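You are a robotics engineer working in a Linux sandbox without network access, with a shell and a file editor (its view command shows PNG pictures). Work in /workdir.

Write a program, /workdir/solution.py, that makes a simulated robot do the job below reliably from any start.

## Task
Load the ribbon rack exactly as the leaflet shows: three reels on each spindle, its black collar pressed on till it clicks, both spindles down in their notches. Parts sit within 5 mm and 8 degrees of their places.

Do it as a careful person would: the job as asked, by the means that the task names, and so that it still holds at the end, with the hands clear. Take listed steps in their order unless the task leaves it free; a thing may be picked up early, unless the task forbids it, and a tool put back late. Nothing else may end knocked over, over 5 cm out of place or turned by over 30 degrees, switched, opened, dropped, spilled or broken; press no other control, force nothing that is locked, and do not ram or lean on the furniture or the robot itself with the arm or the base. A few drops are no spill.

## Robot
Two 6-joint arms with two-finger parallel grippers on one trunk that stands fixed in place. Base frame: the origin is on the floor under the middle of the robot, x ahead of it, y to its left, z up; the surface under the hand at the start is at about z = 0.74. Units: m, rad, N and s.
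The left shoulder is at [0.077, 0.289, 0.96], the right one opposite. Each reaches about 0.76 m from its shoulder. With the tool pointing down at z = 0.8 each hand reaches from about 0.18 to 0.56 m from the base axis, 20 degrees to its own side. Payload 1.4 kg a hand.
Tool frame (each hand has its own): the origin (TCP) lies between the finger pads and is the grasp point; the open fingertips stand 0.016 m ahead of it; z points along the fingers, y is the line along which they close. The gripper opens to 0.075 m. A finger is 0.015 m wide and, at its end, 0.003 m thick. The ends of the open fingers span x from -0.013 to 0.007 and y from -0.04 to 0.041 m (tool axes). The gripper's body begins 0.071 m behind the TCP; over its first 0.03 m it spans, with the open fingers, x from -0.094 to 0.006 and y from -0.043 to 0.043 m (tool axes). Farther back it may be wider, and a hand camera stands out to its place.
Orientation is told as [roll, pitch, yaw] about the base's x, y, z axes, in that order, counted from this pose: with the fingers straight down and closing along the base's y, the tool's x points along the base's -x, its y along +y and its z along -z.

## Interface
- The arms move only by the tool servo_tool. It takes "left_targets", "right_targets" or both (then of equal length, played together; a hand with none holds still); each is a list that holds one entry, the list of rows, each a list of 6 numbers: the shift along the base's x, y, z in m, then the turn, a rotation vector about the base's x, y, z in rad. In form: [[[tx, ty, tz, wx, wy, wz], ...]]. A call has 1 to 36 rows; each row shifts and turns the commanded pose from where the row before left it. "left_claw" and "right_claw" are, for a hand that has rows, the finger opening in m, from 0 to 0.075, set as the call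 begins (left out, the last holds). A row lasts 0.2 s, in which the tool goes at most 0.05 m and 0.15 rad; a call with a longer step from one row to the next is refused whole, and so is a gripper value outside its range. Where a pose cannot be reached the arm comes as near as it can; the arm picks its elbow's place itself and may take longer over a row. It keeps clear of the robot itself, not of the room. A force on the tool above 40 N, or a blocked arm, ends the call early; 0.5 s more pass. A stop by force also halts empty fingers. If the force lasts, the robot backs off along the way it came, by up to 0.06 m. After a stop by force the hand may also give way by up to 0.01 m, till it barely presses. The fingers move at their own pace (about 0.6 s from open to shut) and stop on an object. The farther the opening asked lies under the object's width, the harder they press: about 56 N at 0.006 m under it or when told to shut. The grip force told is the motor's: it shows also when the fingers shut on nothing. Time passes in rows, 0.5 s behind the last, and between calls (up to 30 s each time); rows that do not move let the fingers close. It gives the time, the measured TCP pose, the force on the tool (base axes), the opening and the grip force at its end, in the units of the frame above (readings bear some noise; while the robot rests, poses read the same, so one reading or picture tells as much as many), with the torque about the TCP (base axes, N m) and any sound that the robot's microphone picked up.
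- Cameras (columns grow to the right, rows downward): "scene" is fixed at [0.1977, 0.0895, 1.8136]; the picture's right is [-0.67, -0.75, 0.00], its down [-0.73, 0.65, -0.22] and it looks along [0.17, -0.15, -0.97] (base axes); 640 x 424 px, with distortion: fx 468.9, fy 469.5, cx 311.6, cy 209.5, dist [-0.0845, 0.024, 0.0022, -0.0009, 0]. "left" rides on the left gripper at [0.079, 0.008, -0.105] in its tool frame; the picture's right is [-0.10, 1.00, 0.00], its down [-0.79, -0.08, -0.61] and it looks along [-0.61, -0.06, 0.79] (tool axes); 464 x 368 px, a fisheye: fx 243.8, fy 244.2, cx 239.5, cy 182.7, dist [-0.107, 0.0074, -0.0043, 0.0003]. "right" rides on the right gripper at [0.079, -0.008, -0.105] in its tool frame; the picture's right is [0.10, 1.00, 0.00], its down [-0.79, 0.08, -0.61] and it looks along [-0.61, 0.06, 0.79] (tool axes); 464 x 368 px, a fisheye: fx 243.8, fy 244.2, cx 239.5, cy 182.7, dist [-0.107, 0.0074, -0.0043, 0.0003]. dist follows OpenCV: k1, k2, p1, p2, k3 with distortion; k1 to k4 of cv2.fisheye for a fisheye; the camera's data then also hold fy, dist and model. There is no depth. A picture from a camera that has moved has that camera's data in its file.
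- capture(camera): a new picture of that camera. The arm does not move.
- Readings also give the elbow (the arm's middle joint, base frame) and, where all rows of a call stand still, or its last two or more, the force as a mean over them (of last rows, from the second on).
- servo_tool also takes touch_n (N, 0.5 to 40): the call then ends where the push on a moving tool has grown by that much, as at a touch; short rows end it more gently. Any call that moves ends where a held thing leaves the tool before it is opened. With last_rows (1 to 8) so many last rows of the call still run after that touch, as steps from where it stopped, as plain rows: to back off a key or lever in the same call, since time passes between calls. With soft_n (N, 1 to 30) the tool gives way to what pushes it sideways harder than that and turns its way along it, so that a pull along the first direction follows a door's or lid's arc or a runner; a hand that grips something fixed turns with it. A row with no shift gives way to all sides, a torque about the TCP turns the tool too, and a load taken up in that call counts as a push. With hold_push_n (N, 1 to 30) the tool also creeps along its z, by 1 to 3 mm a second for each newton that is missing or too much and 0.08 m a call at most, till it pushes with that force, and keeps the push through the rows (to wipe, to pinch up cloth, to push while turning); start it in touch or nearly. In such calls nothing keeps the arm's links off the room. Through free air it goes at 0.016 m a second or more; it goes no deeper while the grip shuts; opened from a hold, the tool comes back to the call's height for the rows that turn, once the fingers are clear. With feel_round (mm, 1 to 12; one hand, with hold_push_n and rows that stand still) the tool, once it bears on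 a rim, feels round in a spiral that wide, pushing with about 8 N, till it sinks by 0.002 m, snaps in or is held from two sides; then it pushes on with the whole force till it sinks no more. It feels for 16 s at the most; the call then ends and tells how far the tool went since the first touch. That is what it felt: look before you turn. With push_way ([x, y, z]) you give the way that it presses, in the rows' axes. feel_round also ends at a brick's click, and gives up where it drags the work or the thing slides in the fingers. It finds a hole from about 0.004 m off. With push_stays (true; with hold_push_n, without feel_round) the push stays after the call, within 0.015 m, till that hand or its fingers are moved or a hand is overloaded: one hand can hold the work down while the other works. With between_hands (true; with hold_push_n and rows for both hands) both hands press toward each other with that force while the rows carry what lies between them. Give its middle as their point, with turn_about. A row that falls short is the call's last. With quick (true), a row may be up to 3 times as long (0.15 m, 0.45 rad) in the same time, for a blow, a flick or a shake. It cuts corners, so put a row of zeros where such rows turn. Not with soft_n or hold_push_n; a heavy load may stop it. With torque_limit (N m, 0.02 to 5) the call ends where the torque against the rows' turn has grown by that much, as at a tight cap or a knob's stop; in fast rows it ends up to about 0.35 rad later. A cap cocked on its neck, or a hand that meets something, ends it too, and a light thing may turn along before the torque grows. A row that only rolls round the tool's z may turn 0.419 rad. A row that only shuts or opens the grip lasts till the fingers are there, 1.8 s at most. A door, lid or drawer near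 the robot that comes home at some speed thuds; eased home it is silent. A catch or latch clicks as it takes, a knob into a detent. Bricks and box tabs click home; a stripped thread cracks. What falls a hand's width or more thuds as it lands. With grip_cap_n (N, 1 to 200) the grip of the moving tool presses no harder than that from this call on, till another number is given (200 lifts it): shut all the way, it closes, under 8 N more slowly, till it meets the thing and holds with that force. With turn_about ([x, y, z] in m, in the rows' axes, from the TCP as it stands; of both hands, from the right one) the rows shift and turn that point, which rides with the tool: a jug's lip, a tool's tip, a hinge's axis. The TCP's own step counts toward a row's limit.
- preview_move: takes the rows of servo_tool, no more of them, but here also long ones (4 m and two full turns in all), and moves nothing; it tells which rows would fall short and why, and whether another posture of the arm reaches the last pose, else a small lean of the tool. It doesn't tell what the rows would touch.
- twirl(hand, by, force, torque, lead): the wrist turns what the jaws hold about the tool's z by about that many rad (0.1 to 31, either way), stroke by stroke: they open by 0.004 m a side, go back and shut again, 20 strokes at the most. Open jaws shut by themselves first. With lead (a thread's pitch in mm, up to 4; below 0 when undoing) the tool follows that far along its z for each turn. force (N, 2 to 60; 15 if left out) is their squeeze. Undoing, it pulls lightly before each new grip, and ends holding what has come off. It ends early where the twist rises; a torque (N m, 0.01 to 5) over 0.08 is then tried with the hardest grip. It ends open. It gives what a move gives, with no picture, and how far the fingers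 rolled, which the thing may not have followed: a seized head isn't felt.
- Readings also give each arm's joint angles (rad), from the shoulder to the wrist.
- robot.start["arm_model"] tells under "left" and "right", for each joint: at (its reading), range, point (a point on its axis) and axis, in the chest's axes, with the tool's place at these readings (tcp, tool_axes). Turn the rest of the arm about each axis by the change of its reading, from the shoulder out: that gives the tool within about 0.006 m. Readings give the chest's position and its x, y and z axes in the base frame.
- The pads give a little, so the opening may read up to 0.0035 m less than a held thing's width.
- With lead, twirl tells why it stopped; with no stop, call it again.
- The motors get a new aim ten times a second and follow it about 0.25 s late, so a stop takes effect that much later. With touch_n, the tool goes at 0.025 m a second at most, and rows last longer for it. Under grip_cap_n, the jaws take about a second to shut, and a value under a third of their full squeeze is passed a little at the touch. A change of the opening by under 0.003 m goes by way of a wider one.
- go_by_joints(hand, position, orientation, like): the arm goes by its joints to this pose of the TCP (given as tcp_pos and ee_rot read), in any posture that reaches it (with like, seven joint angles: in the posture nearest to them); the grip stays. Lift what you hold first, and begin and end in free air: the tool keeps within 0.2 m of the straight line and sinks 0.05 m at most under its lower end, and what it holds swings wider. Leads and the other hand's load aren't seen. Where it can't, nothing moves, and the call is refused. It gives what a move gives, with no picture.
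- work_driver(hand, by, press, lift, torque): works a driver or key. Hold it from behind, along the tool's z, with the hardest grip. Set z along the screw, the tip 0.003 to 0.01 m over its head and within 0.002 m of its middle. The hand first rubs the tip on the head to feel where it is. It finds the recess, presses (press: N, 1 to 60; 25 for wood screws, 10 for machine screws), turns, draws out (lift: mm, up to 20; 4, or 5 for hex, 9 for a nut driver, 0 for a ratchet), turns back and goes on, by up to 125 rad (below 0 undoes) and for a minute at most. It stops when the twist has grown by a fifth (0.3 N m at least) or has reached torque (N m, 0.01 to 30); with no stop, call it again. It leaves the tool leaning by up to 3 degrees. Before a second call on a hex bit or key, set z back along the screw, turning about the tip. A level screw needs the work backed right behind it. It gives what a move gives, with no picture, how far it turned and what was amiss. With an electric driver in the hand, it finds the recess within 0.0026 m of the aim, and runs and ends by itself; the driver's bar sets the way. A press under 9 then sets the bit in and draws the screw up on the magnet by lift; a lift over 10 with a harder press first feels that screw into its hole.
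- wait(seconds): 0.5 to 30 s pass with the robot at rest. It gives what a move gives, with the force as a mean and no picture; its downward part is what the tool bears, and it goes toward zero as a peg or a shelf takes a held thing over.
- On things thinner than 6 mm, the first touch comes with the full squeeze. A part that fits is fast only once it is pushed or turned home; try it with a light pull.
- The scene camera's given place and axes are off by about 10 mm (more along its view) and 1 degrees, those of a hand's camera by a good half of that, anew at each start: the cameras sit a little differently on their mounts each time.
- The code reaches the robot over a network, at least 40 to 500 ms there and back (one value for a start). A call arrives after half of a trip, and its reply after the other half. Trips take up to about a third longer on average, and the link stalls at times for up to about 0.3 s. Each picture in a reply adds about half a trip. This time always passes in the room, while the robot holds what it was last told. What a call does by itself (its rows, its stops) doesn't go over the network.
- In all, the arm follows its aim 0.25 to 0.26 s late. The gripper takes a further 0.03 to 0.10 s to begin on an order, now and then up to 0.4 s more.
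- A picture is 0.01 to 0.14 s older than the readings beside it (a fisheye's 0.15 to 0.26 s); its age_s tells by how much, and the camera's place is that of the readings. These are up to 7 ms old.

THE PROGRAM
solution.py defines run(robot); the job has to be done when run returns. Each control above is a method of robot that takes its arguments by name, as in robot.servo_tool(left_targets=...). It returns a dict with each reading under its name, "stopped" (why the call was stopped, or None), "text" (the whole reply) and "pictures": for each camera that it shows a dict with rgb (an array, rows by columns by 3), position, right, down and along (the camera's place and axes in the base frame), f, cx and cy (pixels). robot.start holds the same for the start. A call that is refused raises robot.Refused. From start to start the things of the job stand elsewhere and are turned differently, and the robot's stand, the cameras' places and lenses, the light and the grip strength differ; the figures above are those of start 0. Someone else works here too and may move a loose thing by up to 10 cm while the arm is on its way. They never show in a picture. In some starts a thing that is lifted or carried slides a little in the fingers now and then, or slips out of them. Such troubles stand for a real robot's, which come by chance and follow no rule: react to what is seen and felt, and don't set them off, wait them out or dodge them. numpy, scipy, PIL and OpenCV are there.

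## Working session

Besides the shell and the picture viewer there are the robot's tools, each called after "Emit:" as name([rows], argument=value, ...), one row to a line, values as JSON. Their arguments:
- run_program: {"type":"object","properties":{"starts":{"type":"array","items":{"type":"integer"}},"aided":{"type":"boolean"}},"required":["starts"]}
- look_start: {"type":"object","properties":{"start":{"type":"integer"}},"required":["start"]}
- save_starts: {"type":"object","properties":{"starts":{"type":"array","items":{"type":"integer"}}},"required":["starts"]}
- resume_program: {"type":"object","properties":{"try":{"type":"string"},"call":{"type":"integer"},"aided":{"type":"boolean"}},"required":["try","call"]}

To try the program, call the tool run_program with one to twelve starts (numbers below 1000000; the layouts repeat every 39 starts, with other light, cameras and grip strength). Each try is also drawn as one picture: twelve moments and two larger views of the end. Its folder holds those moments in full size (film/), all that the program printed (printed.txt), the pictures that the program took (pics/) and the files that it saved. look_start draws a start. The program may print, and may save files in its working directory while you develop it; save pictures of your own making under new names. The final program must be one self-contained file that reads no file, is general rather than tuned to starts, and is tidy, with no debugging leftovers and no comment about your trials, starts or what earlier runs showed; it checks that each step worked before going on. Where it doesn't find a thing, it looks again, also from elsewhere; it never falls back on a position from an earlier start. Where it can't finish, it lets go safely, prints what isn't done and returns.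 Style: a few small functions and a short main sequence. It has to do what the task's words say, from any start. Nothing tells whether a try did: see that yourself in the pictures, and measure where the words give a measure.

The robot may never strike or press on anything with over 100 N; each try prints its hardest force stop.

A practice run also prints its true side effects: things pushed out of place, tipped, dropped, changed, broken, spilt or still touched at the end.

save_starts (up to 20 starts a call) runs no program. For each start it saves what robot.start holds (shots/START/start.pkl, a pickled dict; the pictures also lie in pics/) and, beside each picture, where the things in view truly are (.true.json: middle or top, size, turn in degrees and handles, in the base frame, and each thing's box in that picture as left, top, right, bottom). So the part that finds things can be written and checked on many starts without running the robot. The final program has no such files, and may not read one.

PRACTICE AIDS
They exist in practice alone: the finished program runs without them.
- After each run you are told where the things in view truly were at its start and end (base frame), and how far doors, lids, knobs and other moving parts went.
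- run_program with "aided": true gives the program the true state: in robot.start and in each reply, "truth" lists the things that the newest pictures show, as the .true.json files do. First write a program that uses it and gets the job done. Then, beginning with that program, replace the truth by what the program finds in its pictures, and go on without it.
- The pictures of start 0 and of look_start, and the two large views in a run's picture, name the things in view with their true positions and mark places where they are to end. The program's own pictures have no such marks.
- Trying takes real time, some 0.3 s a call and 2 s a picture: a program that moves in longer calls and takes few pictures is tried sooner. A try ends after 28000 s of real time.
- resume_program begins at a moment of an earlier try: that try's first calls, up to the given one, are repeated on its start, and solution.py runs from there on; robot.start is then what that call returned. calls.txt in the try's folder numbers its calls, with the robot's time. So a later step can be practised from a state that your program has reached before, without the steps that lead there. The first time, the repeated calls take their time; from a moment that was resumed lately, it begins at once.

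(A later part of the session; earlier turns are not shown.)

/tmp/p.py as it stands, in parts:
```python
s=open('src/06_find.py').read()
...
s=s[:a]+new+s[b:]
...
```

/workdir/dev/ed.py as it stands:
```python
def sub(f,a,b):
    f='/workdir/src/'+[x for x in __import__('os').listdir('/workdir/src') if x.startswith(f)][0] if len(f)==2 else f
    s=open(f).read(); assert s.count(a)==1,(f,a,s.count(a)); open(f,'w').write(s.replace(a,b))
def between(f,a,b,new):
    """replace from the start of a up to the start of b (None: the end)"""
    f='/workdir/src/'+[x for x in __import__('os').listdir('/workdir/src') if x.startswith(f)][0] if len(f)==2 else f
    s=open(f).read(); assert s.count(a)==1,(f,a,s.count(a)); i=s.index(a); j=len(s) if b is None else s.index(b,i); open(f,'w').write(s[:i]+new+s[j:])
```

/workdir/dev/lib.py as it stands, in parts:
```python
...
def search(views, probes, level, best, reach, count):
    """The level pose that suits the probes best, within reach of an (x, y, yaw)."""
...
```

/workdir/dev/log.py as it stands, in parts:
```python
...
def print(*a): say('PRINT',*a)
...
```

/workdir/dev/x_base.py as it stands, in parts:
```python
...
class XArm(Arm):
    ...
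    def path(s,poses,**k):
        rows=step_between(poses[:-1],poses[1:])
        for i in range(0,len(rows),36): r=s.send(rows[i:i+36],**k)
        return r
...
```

Emit:
run_program(starts=[71,72,73,74,75,76,77,78,79,80,81,82], aided=true)

```text
start 71: the program ran to its end; ended at 649 s after 327 calls; force stops 0; side effects: none; picture: runs/022_start71/film.png
truly, at the start (base frame, m): wooden spindle middle [0.234, -0.054, 0.813], turned -10.0 degrees; red ribbon reel middle [0.224, -0.318, 0.76], turned -101.0 degrees; white ribbon reel middle [0.275, 0.273, 0.76], turned -112.0 degrees; green ribbon reel middle [0.407, 0.262, 0.76], turned -14.0 degrees; wooden spindle middle [0.34, -0.383, 0.804], turned 71.0 degrees; blue ribbon reel middle [0.497, -0.177, 0.758], turned -84.0 degrees; yellow ribbon reel middle [0.484, 0.181, 0.76], turned -13.0 degrees; pink ribbon reel middle [0.415, -0.295, 0.76], turned 177.0 degrees; black collar middle [0.423, -0.138, 0.755], turned -152.0 degrees; black collar middle [0.2, 0.1, 0.755], turned 99.0 degrees; ribbon rack middle [0.36, -0.015, 0.796], turned -90.0 degrees; ribbon project board middle [0.34, -0.015, 0.754], turned -90.0 degrees; ribbon leaflet middle [0.672, -0.067, 0.873], turned -92.0 degrees
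truly, at the end (base frame, m): wooden spindle middle [0.32, -0.016, 0.805], turned 180.0 degrees; red ribbon reel middle [0.32, 0.007, 0.804], turned 0.0 degrees; white ribbon reel middle [0.32, -0.017, 0.804], turned 180.0 degrees; green ribbon reel middle [0.32, -0.039, 0.804], turned 180.0 degrees; wooden spindle middle [0.4, -0.014, 0.831], turned 0.0 degrees; blue ribbon reel middle [0.4, 0.009, 0.83], turned -180.0 degrees; yellow ribbon reel middle [0.4, -0.013, 0.83], turned 0.0 degrees; pink ribbon reel middle [0.4, -0.035, 0.83], turned 0.0 degrees; black collar middle [0.32, -0.056, 0.805], turned 0.0 degrees; black collar middle [0.4, -0.054, 0.831], turned -180.0 degrees

start 72: the program ran to its end; ended at 679 s after 422 calls; force stops 0; side effects: none; picture: runs/022_start72/film.png
truly, at the start (base frame, m): wooden spindle middle [0.359, 0.102, 0.813], turned -90.0 degrees; red ribbon reel middle [0.546, -0.353, 0.759], turned -20.0 degrees; white ribbon reel middle [0.3, 0.195, 0.76], turned -35.0 degrees; green ribbon reel middle [0.535, 0.065, 0.76], turned -65.0 degrees; wooden spindle middle [0.525, -0.093, 0.813], turned 103.0 degrees; blue ribbon reel middle [0.281, -0.26, 0.76], turned 2.0 degrees; yellow ribbon reel middle [0.444, 0.293, 0.756], turned 178.0 degrees; pink ribbon reel middle [0.274, -0.121, 0.76], turned 107.0 degrees; black collar middle [0.233, 0.013, 0.752], turned 121.0 degrees; black collar middle [0.458, -0.165, 0.755], turned -102.0 degrees; ribbon rack middle [0.41, -0.065, 0.796], turned -90.0 degrees; ribbon project board middle [0.39, -0.065, 0.754], turned -90.0 degrees
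truly, at the end (base frame, m): wooden spindle middle [0.45, -0.064, 0.831], turned 0.0 degrees; red ribbon reel middle [0.37, -0.043, 0.804], turned 180.0 degrees; white ribbon reel middle [0.37, -0.065, 0.804], turned -180.0 degrees; green ribbon reel middle [0.369, -0.087, 0.804], turned 0.0 degrees; wooden spindle middle [0.37, -0.066, 0.805], turned 0.0 degrees; blue ribbon reel middle [0.45, -0.042, 0.83], turned 180.0 degrees; yellow ribbon reel middle [0.45, -0.064, 0.83], turned 179.0 degrees; pink ribbon reel middle [0.45, -0.087, 0.83], turned 180.0 degrees; black collar middle [0.45, -0.104, 0.831], turned 180.0 degrees; black collar middle [0.37, -0.106, 0.805], turned 180.0 degrees

start 73: the program ran to its end; ended at 751 s after 409 calls; force stops 0; side effects: none; picture: runs/022_start73/film.png
truly, at the start (base frame, m): wooden spindle middle [0.266, 0.277, 0.813], turned -26.0 degrees; red ribbon reel middle [0.358, -0.162, 0.76], turned 13.0 degrees; white ribbon reel middle [0.497, 0.343, 0.76], turned -161.0 degrees; green ribbon reel middle [0.399, 0.279, 0.76], turned 101.0 degrees; wooden spindle middle [0.531, -0.296, 0.813], turned -91.0 degrees; blue ribbon reel middle [0.274, 0.082, 0.76], turned -179.0 degrees; yellow ribbon reel middle [0.493, 0.184, 0.76], turned 21.0 degrees; pink ribbon reel middle [0.39, -0.33, 0.756], turned 38.0 degrees; black collar middle [0.342, 0.206, 0.755], turned 162.0 degrees; black collar middle [0.235, -0.162, 0.753], turned -81.0 degrees; ribbon rack middle [0.41, 0.035, 0.796], turned -90.0 degrees; ribbon project board middle [0.39, 0.035, 0.754], turned -90.0 degrees
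truly, at the end (base frame, m): wooden spindle middle [0.45, 0.036, 0.831], turned -180.0 degrees; red ribbon reel middle [0.371, 0.058, 0.804], turned 0.0 degrees; white ribbon reel middle [0.371, 0.036, 0.804], turned 0.0 degrees; green ribbon reel middle [0.371, 0.013, 0.804], turned -180.0 degrees; wooden spindle middle [0.371, 0.035, 0.805], turned -180.0 degrees; blue ribbon reel middle [0.451, 0.059, 0.83], turned 0.0 degrees; yellow ribbon reel middle [0.45, 0.036, 0.83], turned 180.0 degrees; pink ribbon reel middle [0.45, 0.014, 0.83], turned 180.0 degrees; black collar middle [0.45, -0.004, 0.831], turned 0.0 degrees; black collar middle [0.371, -0.005, 0.805], turned -180.0 degrees

start 74: the program ran to its end; ended at 737 s after 450 calls; force stops 0; side effects: none; picture: runs/022_start74/film.png
truly, at the start (base frame, m): wooden spindle middle [0.551, -0.095, 0.804], turned -12.0 degrees; red ribbon reel middle [0.29, -0.395, 0.76], turned 151.0 degrees; white ribbon reel middle [0.265, 0.074, 0.76], turned 9.0 degrees; green ribbon reel middle [0.281, 0.201, 0.76], turned -66.0 degrees; wooden spindle middle [0.495, 0.075, 0.813], turned -18.0 degrees; blue ribbon reel middle [0.471, -0.457, 0.751], turned -78.0 degrees; yellow ribbon reel middle [0.456, 0.187, 0.76], turned -147.0 degrees; pink ribbon reel middle [0.463, -0.306, 0.76], turned -147.0 degrees; black collar middle [0.292, 0.002, 0.755], turned -115.0 degrees; black collar middle [0.528, 0.015, 0.755], turned 86.0 degrees; ribbon rack middle [0.41, -0.065, 0.796], turned -90.0 degrees; ribbon project board middle [0.39, -0.065, 0.754], turned -90.0 degrees; ribbon leaflet middle [0.728, -0.127, 0.873], turned -100.0 degrees
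truly, at the end (base frame, m): wooden spindle middle [0.37, -0.064, 0.805], turned -180.0 degrees; red ribbon reel middle [0.37, -0.042, 0.804], turned 0.0 degrees; white ribbon reel middle [0.37, -0.064, 0.804], turned -180.0 degrees; green ribbon reel middle [0.37, -0.087, 0.804], turned 0.0 degrees; wooden spindle middle [0.45, -0.064, 0.831], turned 180.0 degrees; blue ribbon reel middle [0.45, -0.042, 0.83], turned 180.0 degrees; yellow ribbon reel middle [0.45, -0.064, 0.83], turned 180.0 degrees; pink ribbon reel middle [0.45, -0.087, 0.83], turned 0.0 degrees; black collar middle [0.37, -0.104, 0.805], turned 0.0 degrees; black collar middle [0.45, -0.104, 0.831], turned 180.0 degrees

start 75: the program ran to its end; ended at 779 s after 429 calls; force stops 0; side effects: none; picture: runs/022_start75/film.png
truly, at the start (base frame, m): wooden spindle middle [0.294, 0.246, 0.813], turned 87.0 degrees; red ribbon reel middle [0.307, -0.026, 0.76], turned 83.0 degrees; white ribbon reel middle [0.599, 0.033, 0.758], turned -90.0 degrees; green ribbon reel middle [0.447, 0.242, 0.76], turned -149.0 degrees; wooden spindle middle [0.493, 0.155, 0.813], turned 106.0 degrees; blue ribbon reel middle [0.514, -0.186, 0.76], turned -174.0 degrees; yellow ribbon reel middle [0.584, 0.309, 0.76], turned 106.0 degrees; pink ribbon reel middle [0.636, -0.28, 0.751], turned -99.0 degrees; black collar middle [0.417, 0.406, 0.746], turned -94.0 degrees; black collar middle [0.357, -0.345, 0.746], turned 159.0 degrees; ribbon rack middle [0.46, 0.035, 0.796], turned -90.0 degrees; ribbon project board middle [0.44, 0.035, 0.754], turned -90.0 degrees
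truly, at the end (base frame, m): wooden spindle middle [0.501, 0.036, 0.831], turned 0.0 degrees; red ribbon reel middle [0.42, 0.058, 0.804], turned 180.0 degrees; white ribbon reel middle [0.42, 0.036, 0.804], turned 0.0 degrees; green ribbon reel middle [0.42, 0.013, 0.804], turned 0.0 degrees; wooden spindle middle [0.42, 0.035, 0.805], turned 1.0 degrees; blue ribbon reel middle [0.501, 0.059, 0.83], turned 0.0 degrees; yellow ribbon reel middle [0.501, 0.037, 0.83], turned 0.0 degrees; pink ribbon reel middle [0.501, 0.014, 0.83], turned 180.0 degrees; black collar middle [0.501, -0.004, 0.831], turned 180.0 degrees; black collar middle [0.42, -0.005, 0.805], turned 0.0 degrees

start 76: the program ran to its end; ended at 592 s after 323 calls; force stops 0; side effects: none; picture: runs/022_start76/film.png
truly, at the start (base frame, m): wooden spindle middle [0.354, 0.268, 0.76], turned -176.0 degrees; red ribbon reel middle [0.289, -0.26, 0.76], turned -62.0 degrees; white ribbon reel middle [0.27, 0.061, 0.76], turned -88.0 degrees; green ribbon reel middle [0.457, 0.316, 0.76], turned 146.0 degrees; wooden spindle middle [0.248, -0.174, 0.813], turned 116.0 degrees; blue ribbon reel middle [0.565, -0.322, 0.751], turned -168.0 degrees; yellow ribbon reel middle [0.282, 0.354, 0.76], turned 112.0 degrees; pink ribbon reel middle [0.447, -0.342, 0.751], turned -156.0 degrees; black collar middle [0.538, 0.116, 0.755], turned 31.0 degrees; black collar middle [0.457, -0.192, 0.755], turned -175.0 degrees; ribbon rack middle [0.41, 0.035, 0.796], turned -90.0 degrees; ribbon project board middle [0.39, 0.035, 0.754], turned -90.0 degrees; ribbon leaflet middle [0.675, 0.071, 0.873], turned -90.0 degrees
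truly, at the end (base frame, m): wooden spindle middle [0.45, 0.037, 0.831], turned 0.0 degrees; red ribbon reel middle [0.37, 0.057, 0.804], turned 180.0 degrees; white ribbon reel middle [0.37, 0.035, 0.804], turned 180.0 degrees; green ribbon reel middle [0.37, 0.013, 0.804], turned 180.0 degrees; wooden spindle middle [0.37, 0.036, 0.805], turned 0.0 degrees; blue ribbon reel middle [0.45, 0.06, 0.83], turned -1.0 degrees; yellow ribbon reel middle [0.45, 0.037, 0.83], turned 179.0 degrees; pink ribbon reel middle [0.45, 0.015, 0.83], turned -1.0 degrees; black collar middle [0.45, -0.003, 0.831], turned 180.0 degrees; black collar middle [0.37, -0.004, 0.805], turned 0.0 degrees

start 77: the program ran to its end; ended at 656 s after 384 calls; force stops 0; side effects: none; picture: runs/022_start77/film.png
truly, at the start (base frame, m): wooden spindle middle [0.543, 0.046, 0.76], turned -106.0 degrees; red ribbon reel middle [0.6, -0.414, 0.757], turned -62.0 degrees; white ribbon reel middle [0.299, -0.054, 0.76], turned 118.0 degrees; green ribbon reel middle [0.405, 0.215, 0.76], turned 57.0 degrees; wooden spindle middle [0.622, -0.339, 0.804], turned 66.0 degrees; blue ribbon reel middle [0.506, -0.251, 0.76], turned -112.0 degrees; yellow ribbon reel middle [0.497, 0.283, 0.758], turned -103.0 degrees; pink ribbon reel middle [0.314, -0.288, 0.76], turned -80.0 degrees; black collar middle [0.302, 0.064, 0.755], turned -124.0 degrees; black collar middle [0.414, -0.265, 0.755], turned 50.0 degrees; ribbon rack middle [0.46, -0.065, 0.796], turned -90.0 degrees; ribbon project board middle [0.44, -0.065, 0.754], turned -90.0 degrees; ribbon leaflet middle [0.721, 0.046, 0.873], turned -90.0 degrees
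truly, at the end (base frame, m): wooden spindle middle [0.5, -0.066, 0.831], turned -180.0 degrees; red ribbon reel middle [0.421, -0.042, 0.804], turned -180.0 degrees; white ribbon reel middle [0.42, -0.066, 0.804], turned 0.0 degrees; green ribbon reel middle [0.42, -0.088, 0.804], turned -180.0 degrees; wooden spindle middle [0.42, -0.065, 0.805], turned 0.0 degrees; blue ribbon reel middle [0.5, -0.043, 0.83], turned 0.0 degrees; yellow ribbon reel middle [0.5, -0.066, 0.83], turned -180.0 degrees; pink ribbon reel middle [0.5, -0.089, 0.83], turned -180.0 degrees; black collar middle [0.5, -0.106, 0.831], turned 0.0 degrees; black collar middle [0.42, -0.105, 0.805], turned -180.0 degrees

start 78: the program ran to its end; ended at 1046 s after 562 calls; force stops 0; side effects: none; picture: runs/022_start78/film.png
truly, at the start (base frame, m): wooden spindle middle [0.572, -0.164, 0.813], turned -146.0 degrees; red ribbon reel middle [0.511, -0.248, 0.76], turned -153.0 degrees; white ribbon reel middle [0.349, 0.089, 0.76], turned -21.0 degrees; green ribbon reel middle [0.435, 0.333, 0.751], turned 128.0 degrees; wooden spindle middle [0.296, 0.01, 0.813], turned -131.0 degrees; blue ribbon reel middle [0.295, -0.322, 0.76], turned -165.0 degrees; yellow ribbon reel middle [0.486, 0.22, 0.76], turned -112.0 degrees; pink ribbon reel middle [0.6, -0.339, 0.758], turned -66.0 degrees; black collar middle [0.328, -0.055, 0.755], turned -161.0 degrees; black collar middle [0.415, -0.233, 0.755], turned -88.0 degrees; ribbon rack middle [0.46, -0.065, 0.796], turned -90.0 degrees; ribbon project board middle [0.44, -0.065, 0.754], turned -90.0 degrees
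truly, at the end (base frame, m): wooden spindle middle [0.421, -0.064, 0.805], turned 0.0 degrees; red ribbon reel middle [0.42, -0.041, 0.804], turned 0.0 degrees; white ribbon reel middle [0.421, -0.063, 0.804], turned -180.0 degrees; green ribbon reel middle [0.421, -0.086, 0.804], turned 0.0 degrees; wooden spindle middle [0.5, -0.063, 0.831], turned 0.0 degrees; blue ribbon reel middle [0.501, -0.04, 0.83], turned 180.0 degrees; yellow ribbon reel middle [0.5, -0.062, 0.83], turned 0.0 degrees; pink ribbon reel middle [0.5, -0.084, 0.83], turned 0.0 degrees; black collar middle [0.5, -0.103, 0.831], turned 0.0 degrees; black collar middle [0.421, -0.104, 0.805], turned -180.0 degrees

start 79: the program ran to its end; ended at 923 s after 477 calls; force stops 0; side effects: none; picture: runs/022_start79/film.png
truly, at the start (base frame, m): wooden spindle middle [0.239, 0.209, 0.813], turned -118.0 degrees; red ribbon reel middle [0.218, -0.262, 0.76], turned -128.0 degrees; white ribbon reel middle [0.406, 0.242, 0.76], turned -165.0 degrees; green ribbon reel middle [0.216, -0.09, 0.76], turned 64.0 degrees; wooden spindle middle [0.345, 0.117, 0.813], turned 179.0 degrees; blue ribbon reel middle [0.372, -0.463, 0.751], turned -168.0 degrees; yellow ribbon reel middle [0.213, 0.104, 0.76], turned 51.0 degrees; pink ribbon reel middle [0.47, -0.308, 0.76], turned -31.0 degrees; black collar middle [0.496, 0.2, 0.753], turned 11.0 degrees; black collar middle [0.291, -0.185, 0.755], turned -77.0 degrees; ribbon rack middle [0.36, -0.065, 0.796], turned -90.0 degrees; ribbon project board middle [0.34, -0.065, 0.754], turned -90.0 degrees
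truly, at the end (base frame, m): red ribbon reel middle [0.32, -0.043, 0.804], turned 0.0 degrees; white ribbon reel middle [0.32, -0.066, 0.804], turned -180.0 degrees; green ribbon reel middle [0.32, -0.089, 0.804], turned -180.0 degrees; wooden spindle middle [0.32, -0.066, 0.805], turned 0.0 degrees; blue ribbon reel middle [0.4, -0.041, 0.83], turned 0.0 degrees; yellow ribbon reel middle [0.4, -0.064, 0.83], turned -180.0 degrees; pink ribbon reel middle [0.4, -0.087, 0.83], turned -180.0 degrees; black collar middle [0.4, -0.104, 0.831], turned 0.0 degrees; black collar middle [0.32, -0.106, 0.805], turned 0.0 degrees

start 80: the program ran to its end; ended at 467 s after 294 calls; force stops 0; side effects: none; picture: runs/022_start80/film.png
truly, at the start (base frame, m): wooden spindle middle [0.297, -0.054, 0.813], turned 160.0 degrees; red ribbon reel middle [0.323, 0.021, 0.76], turned 38.0 degrees; white ribbon reel middle [0.331, 0.326, 0.76], turned 71.0 degrees; green ribbon reel middle [0.505, 0.406, 0.76], turned -40.0 degrees; wooden spindle middle [0.342, 0.158, 0.813], turned -169.0 degrees; blue ribbon reel middle [0.448, -0.207, 0.76], turned -90.0 degrees; yellow ribbon reel middle [0.526, 0.199, 0.76], turned -114.0 degrees; pink ribbon reel middle [0.588, 0.039, 0.76], turned 15.0 degrees; black collar middle [0.345, 0.404, 0.755], turned 154.0 degrees; black collar middle [0.488, -0.049, 0.755], turned -42.0 degrees; ribbon rack middle [0.46, 0.085, 0.796], turned -90.0 degrees; ribbon project board middle [0.44, 0.085, 0.754], turned -90.0 degrees
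truly, at the end (base frame, m): wooden spindle middle [0.423, 0.088, 0.805], turned -2.0 degrees; red ribbon reel middle [0.424, 0.111, 0.804], turned 178.0 degrees; white ribbon reel middle [0.423, 0.088, 0.804], turned 178.0 degrees; green ribbon reel middle [0.422, 0.066, 0.804], turned -2.0 degrees; wooden spindle middle [0.441, -0.05, 0.814], turned 161.0 degrees; blue ribbon reel middle [0.44, -0.05, 0.791], turned -82.0 degrees; yellow ribbon reel middle [0.441, -0.05, 0.813], turned -65.0 degrees; pink ribbon reel middle [0.588, 0.039, 0.76], turned 15.0 degrees; black collar middle [0.345, 0.404, 0.755], turned 154.0 degrees; black collar middle [0.421, 0.048, 0.805], turned 178.0 degrees; ribbon rack middle [0.462, 0.087, 0.796], turned -92.0 degrees; ribbon leaflet middle [0.755, 0.037, 0.873], turned -84.0 degrees; ribbon project board middle [0.44, 0.085, 0.754], turned -90.0 degrees

start 81: the program ran to its end; ended at 1055 s after 608 calls; force stops 0; side effects: none; picture: runs/022_start81/film.png
truly, at the start (base frame, m): wooden spindle middle [0.469, -0.118, 0.813], turned -89.0 degrees; red ribbon reel middle [0.4, -0.175, 0.76], turned 68.0 degrees; white ribbon reel middle [0.251, 0.329, 0.759], turned 50.0 degrees; green ribbon reel middle [0.42, 0.28, 0.76], turned 130.0 degrees; wooden spindle middle [0.39, -0.392, 0.804], turned -11.0 degrees; blue ribbon reel middle [0.233, -0.036, 0.76], turned 165.0 degrees; yellow ribbon reel middle [0.477, 0.183, 0.76], turned 132.0 degrees; pink ribbon reel middle [0.254, -0.311, 0.76], turned -134.0 degrees; black collar middle [0.244, 0.177, 0.755], turned 41.0 degrees; black collar middle [0.237, -0.217, 0.755], turned 55.0 degrees; ribbon rack middle [0.36, -0.015, 0.796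], turned -90.0 degrees; ribbon project board middle [0.34, -0.015, 0.754], turned -90.0 degrees; ribbon leaflet middle [0.65, 0.022, 0.873], turned -93.0 degrees
truly, at the end (base frame, m): wooden spindle middle [0.321, -0.013, 0.805], turned -179.0 degrees; red ribbon reel middle [0.32, 0.01, 0.804], turned -179.0 degrees; white ribbon reel middle [0.321, -0.013, 0.804], turned -179.0 degrees; green ribbon reel middle [0.321, -0.036, 0.804], turned 1.0 degrees; wooden spindle middle [0.4, -0.01, 0.831], turned -179.0 degrees; blue ribbon reel middle [0.4, 0.012, 0.83], turned -180.0 degrees; yellow ribbon reel middle [0.401, -0.01, 0.83], turned -180.0 degrees; pink ribbon reel middle [0.401, -0.033, 0.83], turned 1.0 degrees; black collar middle [0.401, -0.05, 0.831], turned -179.0 degrees; black collar middle [0.321, -0.053, 0.805], turned 1.0 degrees

start 82: the program ran to its end; ended at 941 s after 525 calls; force stops 0; side effects: none; picture: runs/022_start82/film.png
truly, at the start (base frame, m): wooden spindle middle [0.471, -0.089, 0.813], turned -117.0 degrees; red ribbon reel middle [0.254, -0.064, 0.76], turned 30.0 degrees; white ribbon reel middle [0.274, 0.304, 0.76], turned 150.0 degrees; green ribbon reel middle [0.264, 0.158, 0.76], turned -11.0 degrees; wooden spindle middle [0.338, -0.084, 0.813], turned 177.0 degrees; blue ribbon reel middle [0.29, -0.281, 0.76], turned 1.0 degrees; yellow ribbon reel middle [0.458, 0.157, 0.76], turned 65.0 degrees; pink ribbon reel middle [0.44, -0.262, 0.76], turned 41.0 degrees; black collar middle [0.515, 0.328, 0.755], turned -106.0 degrees; black collar middle [0.527, 0.034, 0.755], turned 81.0 degrees; ribbon rack middle [0.41, 0.035, 0.796], turned -90.0 degrees; ribbon project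 board middle [0.39, 0.035, 0.754], turned -90.0 degrees
truly, at the end (base frame, m): wooden spindle middle [0.45, 0.036, 0.831], turned 180.0 degrees; red ribbon reel middle [0.371, 0.06, 0.804], turned 180.0 degrees; white ribbon reel middle [0.371, 0.038, 0.804], turned 0.0 degrees; green ribbon reel middle [0.371, 0.014, 0.804], turned 0.0 degrees; wooden spindle middle [0.371, 0.037, 0.805], turned 0.0 degrees; blue ribbon reel middle [0.45, 0.059, 0.83], turned 180.0 degrees; yellow ribbon reel middle [0.45, 0.036, 0.83], turned 0.0 degrees; pink ribbon reel middle [0.45, 0.013, 0.83], turned 0.0 degrees; black collar middle [0.45, -0.004, 0.831], turned 0.0 degrees; black collar middle [0.371, -0.004, 0.805], turned 180.0 degrees
```

```bash
cd /workdir; cp -r src bak/src_6; python3 dev/sum.py "022*"
```

```text
== 022_start71 layout 32 OK | 327   648s E | takes 14 | long rims [] heard ['snap', 'snap']
    210   411s the yellow part sits askew in the fingers.
== 022_start72 layout 33 OK | 422   679s E | takes 15 | long rims [] heard ['snap', 'snap']
== 022_start73 layout 34 OK | 409   751s E | takes 14 | long rims [] heard ['snap', 'snap']
    346   622s the pink part is not where it was.
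== 022_start74 layout 35 OK | 450   737s E | takes 14 | long rims [] heard ['snap', 'snap']
== 022_start75 layout 36 OK | 429   779s E | takes 17 | long rims [] heard ['snap', 'snap']
     80   179s the white part is not where it was.
== 022_start76 layout 37 OK | 323   592s E | takes 14 | long rims [] heard ['snap', 'snap']
     44    98s the red part is not where it was.
== 022_start77 layout 38 OK | 384   656s E | takes 16 | long rims [] heard ['snap', 'snap']
== 022_start78 layout 0 OK | 562  1045s E | takes 16 | long rims [] heard ['snap', 'snap']
     21    58s the collar part is not where it was.
== 022_start79 layout 1 OK | 477   923s E | takes 19 | long rims [] heard ['snap', 'snap']
     22    67s the collar part is not where it was.
     24    72s SEEK collar
== 022_start80 layout 2 BAD red:5 spindle:81 blue:174 yellow:149 pink:115 collar:83 rack moved 3 | 294   461s E | takes 12 | long rims [] heard ['snap']
    287   446s the pink part lies otherwise than planned.
    293   461s no hand gets the pink part to its place.
   y", line 1488, in persist / recover(cell) / ~~~~~~~^^^^^^ / File "solution.py", line 1565, in <lambda> / new=lambda *a,**k: f(old,*a,**k) / ~^^^^^^^^^^^^ / File "solution.py", line 1631, in _ / if D['n']>int(open('/workdir/dev/maxset.txt').read()): raise KeyError('dev limit') / ^^^^^^^^^^^^^^^^^^^^^^^^^^^ / KeyError: 'dev limit'
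== 022_start81 layout 3 BAD spindle:4 yellow:4 collar:5 | 608  1054s E | takes 17 | long rims [] heard ['snap', 'snap']
     17    36s SEEK white
    116   234s the white part lies otherwise than planned.
    283   491s the green part does not go down.
== 022_start82 layout 4 OK | 525   940s E | takes 14 | long rims [] heard ['snap', 'snap']
     68   147s the white part is not where it was.
    226   389s the green part does not go down.
```

```bash
cd /workdir; python3 - <<'E'
import sys; sys.path.insert(0,'dev')
from ed import *
between('/workdir/dev/sum.py',"    rims=[","    seen=set()",'''    puts=[]
    for l in L:
        if ' PUT ' in l: puts.append([l.split()[0],l.split()[3][:3],[]])
        m=re.search(r'RIM (\\w+) (\\w+) (\\d+) False',l)
        if m: puts[-1][2].append(m[2][0]+m[3])
    st=int(p.split('start')[-1]); print('==',p[14:],'layout',st%39,v,'|',L[-1].strip()[:11],'| takes',sum('TAKE' in l for l in L),'| pecks',sum(len(x[2]) for x in puts),*['%s@%s:%dx%s'%(n,c,len(r),r[-1]) for c,n,r in puts if len(r)>2],'| snaps',sum("'snap'" in l for l in L),*[re.search("'heard': '(.*?)'",l)[1]+'@'+l.split()[0] for l in L if "'heard'" in l and "'snap'" not in l])
''')
E
python3 dev/sum.py "022*" | grep ==; grep -n "PUT spindle" runs/022_start8[01]/log.txt; cat dev/tr.py
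```

```text
== 022_start71 layout 32 OK | 327   648s  | takes 14 | pecks 3 | snaps 2
== 022_start72 layout 33 OK | 422   679s  | takes 15 | pecks 16 gre@115:12xr99 | snaps 2
== 022_start73 layout 34 OK | 409   751s  | takes 14 | pecks 16 red@45:7xr99 spi@219:7xl19 | snaps 2
== 022_start74 layout 35 OK | 450   737s  | takes 14 | pecks 18 whi@74:12xr99 | snaps 2
== 022_start75 layout 36 OK | 429   779s  | takes 17 | pecks 10 blu@224:4xr99 pin@326:4xr99 | snaps 2
== 022_start76 layout 37 OK | 323   592s  | takes 14 | pecks 5 | snaps 2
== 022_start77 layout 38 OK | 384   656s  | takes 16 | pecks 4 | snaps 2
== 022_start78 layout 0 OK | 562  1045s  | takes 16 | pecks 35 red@50:7xr99 whi@114:4xr128 yel@329:7xr99 pin@416:12xr99 | snaps 2
== 022_start79 layout 1 OK | 477   923s  | takes 19 | pecks 16 gre@168:7xr99 blu@289:9xr99 | snaps 2
== 022_start80 layout 2 BAD red:5 spindle:81 blue:174 yellow:149 pink:115 collar:83 rack moved 3 | 294   461s  | takes 12 | pecks 6 blu@208:5xr99 | snaps 1
== 022_start81 layout 3 BAD spindle:4 yellow:4 collar:5 | 608  1054s  | takes 17 | pecks 32 spi@28:4xr19 gre@163:15xr99 col@332:6xr128 col@540:3xr128 | snaps 2
== 022_start82 layout 4 OK | 525   940s  | takes 14 | pecks 29 gre@115:15xr128 blu@329:7xr99 | snaps 2
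runs/022_start80/log.txt:67:  41    84s PUT spindle [   0.  -135.     1.5]
runs/022_start80/log.txt:249: 160   265s PUT spindle [-20.   64.2  55.5]
runs/022_start80/log.txt:287: 187   312s PUT spindle [   0.  -135.     1.5]
runs/022_start81/log.txt:48:  28    74s PUT spindle [   0.  -135.     1.5]
runs/022_start81/log.txt:598: 392   678s PUT spindle [-20.   64.2  55.5]
runs/022_start81/log.txt:634: 417   721s PUT spindle [   0.  -135.     1.5]
runs/022_start81/log.txt:888: 579  1006s PUT spindle [60.  64.2 81.5]
"""tr.py run name calls... : true places (board frame, mm) of things with that in their name"""
import sys; sys.path.insert(0,'/workdir/dev')
from lib import *
from show import rec
np.set_printoptions(precision=1,suppress=True,linewidth=200)
def true_board(d):
    b=[t for r in [d['start']]+[c[2] for c in d['calls']] for t in r.get('truth',[]) if 'board' in t['name']][0]
    return inverse(pose((*b['centre'][:2],.749),(b['yaw']+90)*DEG*Z))
if __name__=='__main__':
  d=rec(sys.argv[1]); B=true_board(d)
  for c in map(int,sys.argv[3:]):
    r=d['calls'][c-1][2] if c else d['start']
    print(c,*['%s %s t%s y%s;'%(t['name'].replace('ribbon ','').replace('wooden ','')[:7],(apply(B,np.array(t['centre']))*1e3).round(),t.get('tilt'),t['yaw']) for t in r.get('truth',[]) if any(k in t['name'] for k in sys.argv[2].split(','))])
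```

```bash
cd /workdir; awk '$1>=115 && $1<=150' runs/022_start72/log.txt | cut -c1-175
```

```text
 115   206s      glide r [-113.4  143.8   37.3] lag [1.4 1.4 3.6] F [-3.8 -8.6 -0.2] 
 115   206s   held, opening 51.6 force 40
 115   206s PUT green [   0.  -135.    74.9]
 116   212s      travel r [  -1.7 -133.4  150.8] lag [ 1.3 -1.   2.8] F [2.6 0.4 0.6] 
 117   212s   look r  742/1019 [-0.3  0.6  0.6  0.1  0.  -0. ]
 117   212s     hold green True 0.75 best 0.75 [ 0.7 -0.  -0.3 -0.2 -1.   0. ] foot [  -2.5 -132.9  151.5]
 117   212s     fit spindle 2 0.69 at [   0.4 -134.7    0.8] moved [0.2 0.4 0.6] axis [ 0.3 -0.1 57.3] turned 0.4
 118   213s      glide r [   0.3 -133.3  144. ] lag [ 0.5 -1.  -2.4] F [1.9 1.6 1.8] 
 119   214s      nudge r [  0.5  -1.2 -11.5] [  -0.  -133.5  131.7] lag [ 1.4 -2.  -1.7] F [-0.8 -1.3  2.5] 
 119   214s   rim at [   1.  -135.   128.5]
 120   215s      nudge r [ 0.7 -1.  -0.2] [  -0.1 -134.7  131.2] lag [ 2.2 -1.8 -1.4] F [-1.1 -1.1  0.3] 
 121   216s      nudge r [ 0.8 -0.2  0. ] [   0.3 -135.2  129.6] lag [ 2.5 -1.5  0.3] F [-2.3 -0.3 -0.7] 
 122   217s      nudge r [  0.5   0.1 -11.4] [   1.9 -135.2  121.5] lag [ 1.5 -1.3 -3.1] F [-0.7  0.3  1.4] 
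 122   217s   RIM green right 128 True calls 3
 123   218s      nudge r [ -0.6   0.2 -18.9] [   1.5 -135.3  102.4] lag [ 1.3 -1.5 -2.9] F [0.2 0.1 1.3] 
 123   218s   rim at [   1.  -135.    98.6]
 124   219s      nudge r [ -0.4   0.2 -13.8] [   1.6 -135.5   99. ] lag [  1.1  -1.5 -13.4] F [ 3.4  1.9 10.5] 
 124   219s   RIM green right 99 False calls 1
 125   221s      nudge r [ 0.   0.  29.4] [  -0.2 -135.9  110.8] lag [ 2.6 -0.5  4.4] F [ 0.2  0.  -3.3] 
 126   222s      nudge r [0.  0.  0.2] [   1.5 -135.3  112.4] lag [ 1.1 -1.5  3. ] F [-0.7  0.1 -1.6] 
 127   222s   look r  739/976 [ 0.2 -0.4  0.  -0.1 -0.  -0. ]
 127   222s     hold green True 0.68 best 0.75 [-0.1 -0.   0.5  0.2  0.3 -0. ] foot [   1.8 -135.7  112. ]
 127   222s     fit spindle 2 0.72 at [   0.2 -135.1    0.8] moved [0.2 0.2 0.7] axis [ 0.5  0.1 57.3] turned 0.3
 128   225s      nudge r [-0.7  0.7 -9.4] [   2.7 -135.7  107.8] lag [-0.2 -1.2 -2.3] F [0.1 0.2 0.8] 
 129   226s      nudge r [-1.2  0.7 -5.2] [   1.3 -135.9  102.3] lag [-0.  -0.5 -2. ] F [ 0.5 -0.2  1.2] 
 129   226s   rim at [   0.9 -134.8   98.6]
 130   226s      nudge r [-0.2  0.8 -0.7] [   0.7 -135.6  100.9] lag [ 0.3  0.  -1.3] F [-0.2 -0.6  0.4] 
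 131   228s      nudge r [  0.2   0.6 -12.3] [   1.7 -135.    98.7] lag [ -0.4   0.  -11.5] F [2.9 1.7 7.7] 
 131   228s   RIM green right 99 False calls 2
 132   229s      nudge r [ 0.   0.  27.5] [  -0.8 -135.   110.8] lag [ 1.8 -0.1  4.1] F [-4.  -2.8 -4. ] 
 133   230s      nudge r [0. 0. 0.] [  -0.4 -135.1  110.9] lag [1.4 0.3 4. ] F [ 0.7 -0.1 -0.9] 
 134   230s   look r  740/971 [ 0.1 -0.3  0.1  0.1  0.   0. ]
 134   230s     hold green True 0.72 best 0.72 [ 0.2 -0.1 -0.7  0.1 -0.6 -0. ] foot [  -0.4 -135.5  111.7]
 134   230s     fit spindle 2 0.73 at [  -0.2 -135.2    1.1] moved [-0.   0.4  1. ] axis [ 0.7  0.3 57.3] turned 0.4
 135   232s      nudge r [ 1.1  0.3 -9.1] [   2.6 -135.1  109.7] lag [-0.6  1.  -3.2] F [4.7 1.8 0.5] 
 136   232s      nudge r [-1.  -0.  -7.1] [   1.2 -134.9  102.3] lag [ 0.2 -0.4 -2.9] F [4.9 1.8 1. ] 
 136   232s   rim at [   1.2 -135.1   98.6]
 137   234s      nudge r [ -0.   -0.2 -13.7] [   1.4 -134.5   99.3] lag [ -0.1  -0.5 -13.7] F [1.3 0.5 9.8] 
 137   234s   RIM green right 99 False calls 1
 138   235s      nudge r [ 0.   0.  29.7] [  -0.1 -135.2  111.2] lag [1.2 0.  4.3] F [-0.1 -1.1 -1.9] 
 139   236s      nudge r [0. 0. 0.] [  -0.1 -135.2  111.2] lag [1.2 0.  4.3] F [ 0.1  0.5 -2.4] 
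 140   236s   look r  735/970 [-0.1 -0.   0.1  0.  -0.  -0. ]
 140   236s     hold green True 0.68 best 0.76 [-0.2  0.1  0.8  0.1  0.6 -0. ] foot [   0.  -135.1  110.6]
 140   236s     fit spindle 2 0.74 at [  -0.1 -134.9    1. ] moved [0.1 0.5 0.8] axis [ 0.8  0.2 57.3] turned 0.5
 141   239s      nudge r [ 1.2  0.7 -8. ] [   2.8 -134.   109.5] lag [-0.3 -0.1 -2.6] F [-1.  -0.5  0.1] 
 142   240s      nudge r [-0.7 -0.1 -6.9] [   1.7 -134.5  102.5] lag [ 0.1  0.1 -2.6] F [ 0.8 -0.4  3.1] 
 142   240s   rim at [   1.7 -134.1   98.6]
 143   241s      nudge r [ -0.    0.2 -13.9] [   2.4 -133.9   98.8] lag [ -0.4  -0.7 -12.8] F [ 3.1  0.5 10. ] 
 143   241s   RIM green right 99 False calls 1
 144   243s      nudge r [ 0.   0.  28.8] [   1.1 -134.3  110.9] lag [ 0.7 -0.3  4.1] F [ 0.2  0.  -1.9] 
 145   244s      nudge r [0. 0. 0.] [   1.2 -134.1  111.3] lag [ 0.5 -0.2  3.7] F [ 1.2 -0.6 -0.6] 
 146   244s   look r  749/977 [-0.1 -0.  -0.2 -0.1 -0.1 -0. ]
 146   244s     hold green True 0.70 best 0.70 [ 0.3 -0.1 -0.9  0.  -0.6 -0. ] foot [   0.9 -134.3  111.9]
 146   244s     fit spindle 2 0.69 at [  -0.1 -135.     0.9] moved [0.1 0.5 0.8] axis [ 0.7  0.2 57.3] turned 0.4
 147   245s      nudge r [-0.3 -0.3 -9.3] [   0.7 -134.4  107.7] lag [ 0.3  0.3 -1.4] F [1.6 1.  2.1] 
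 148   246s      nudge r [-0.1 -0.2 -5.1] [   0.8 -134.3  103.8] lag [ 0.4 -1.  -2.7] F [-6.  -3.2  0.7] 
 148   246s   rim at [   0.5 -134.7   98.6]
 149   247s      nudge r [ -0.2  -0.3 -15.2] [   1.1 -134.2   99.3] lag [ -0.2  -0.7 -13.4] F [-1.9 -0.4 10.5] 
 149   247s   RIM green right 99 False calls 1
 150   249s      nudge r [ 0.   0.  29.4] [  -0.5 -134.6  110.9] lag [1.1 0.1 4.5] F [ 0.9 -0.6 -2.6] 
```

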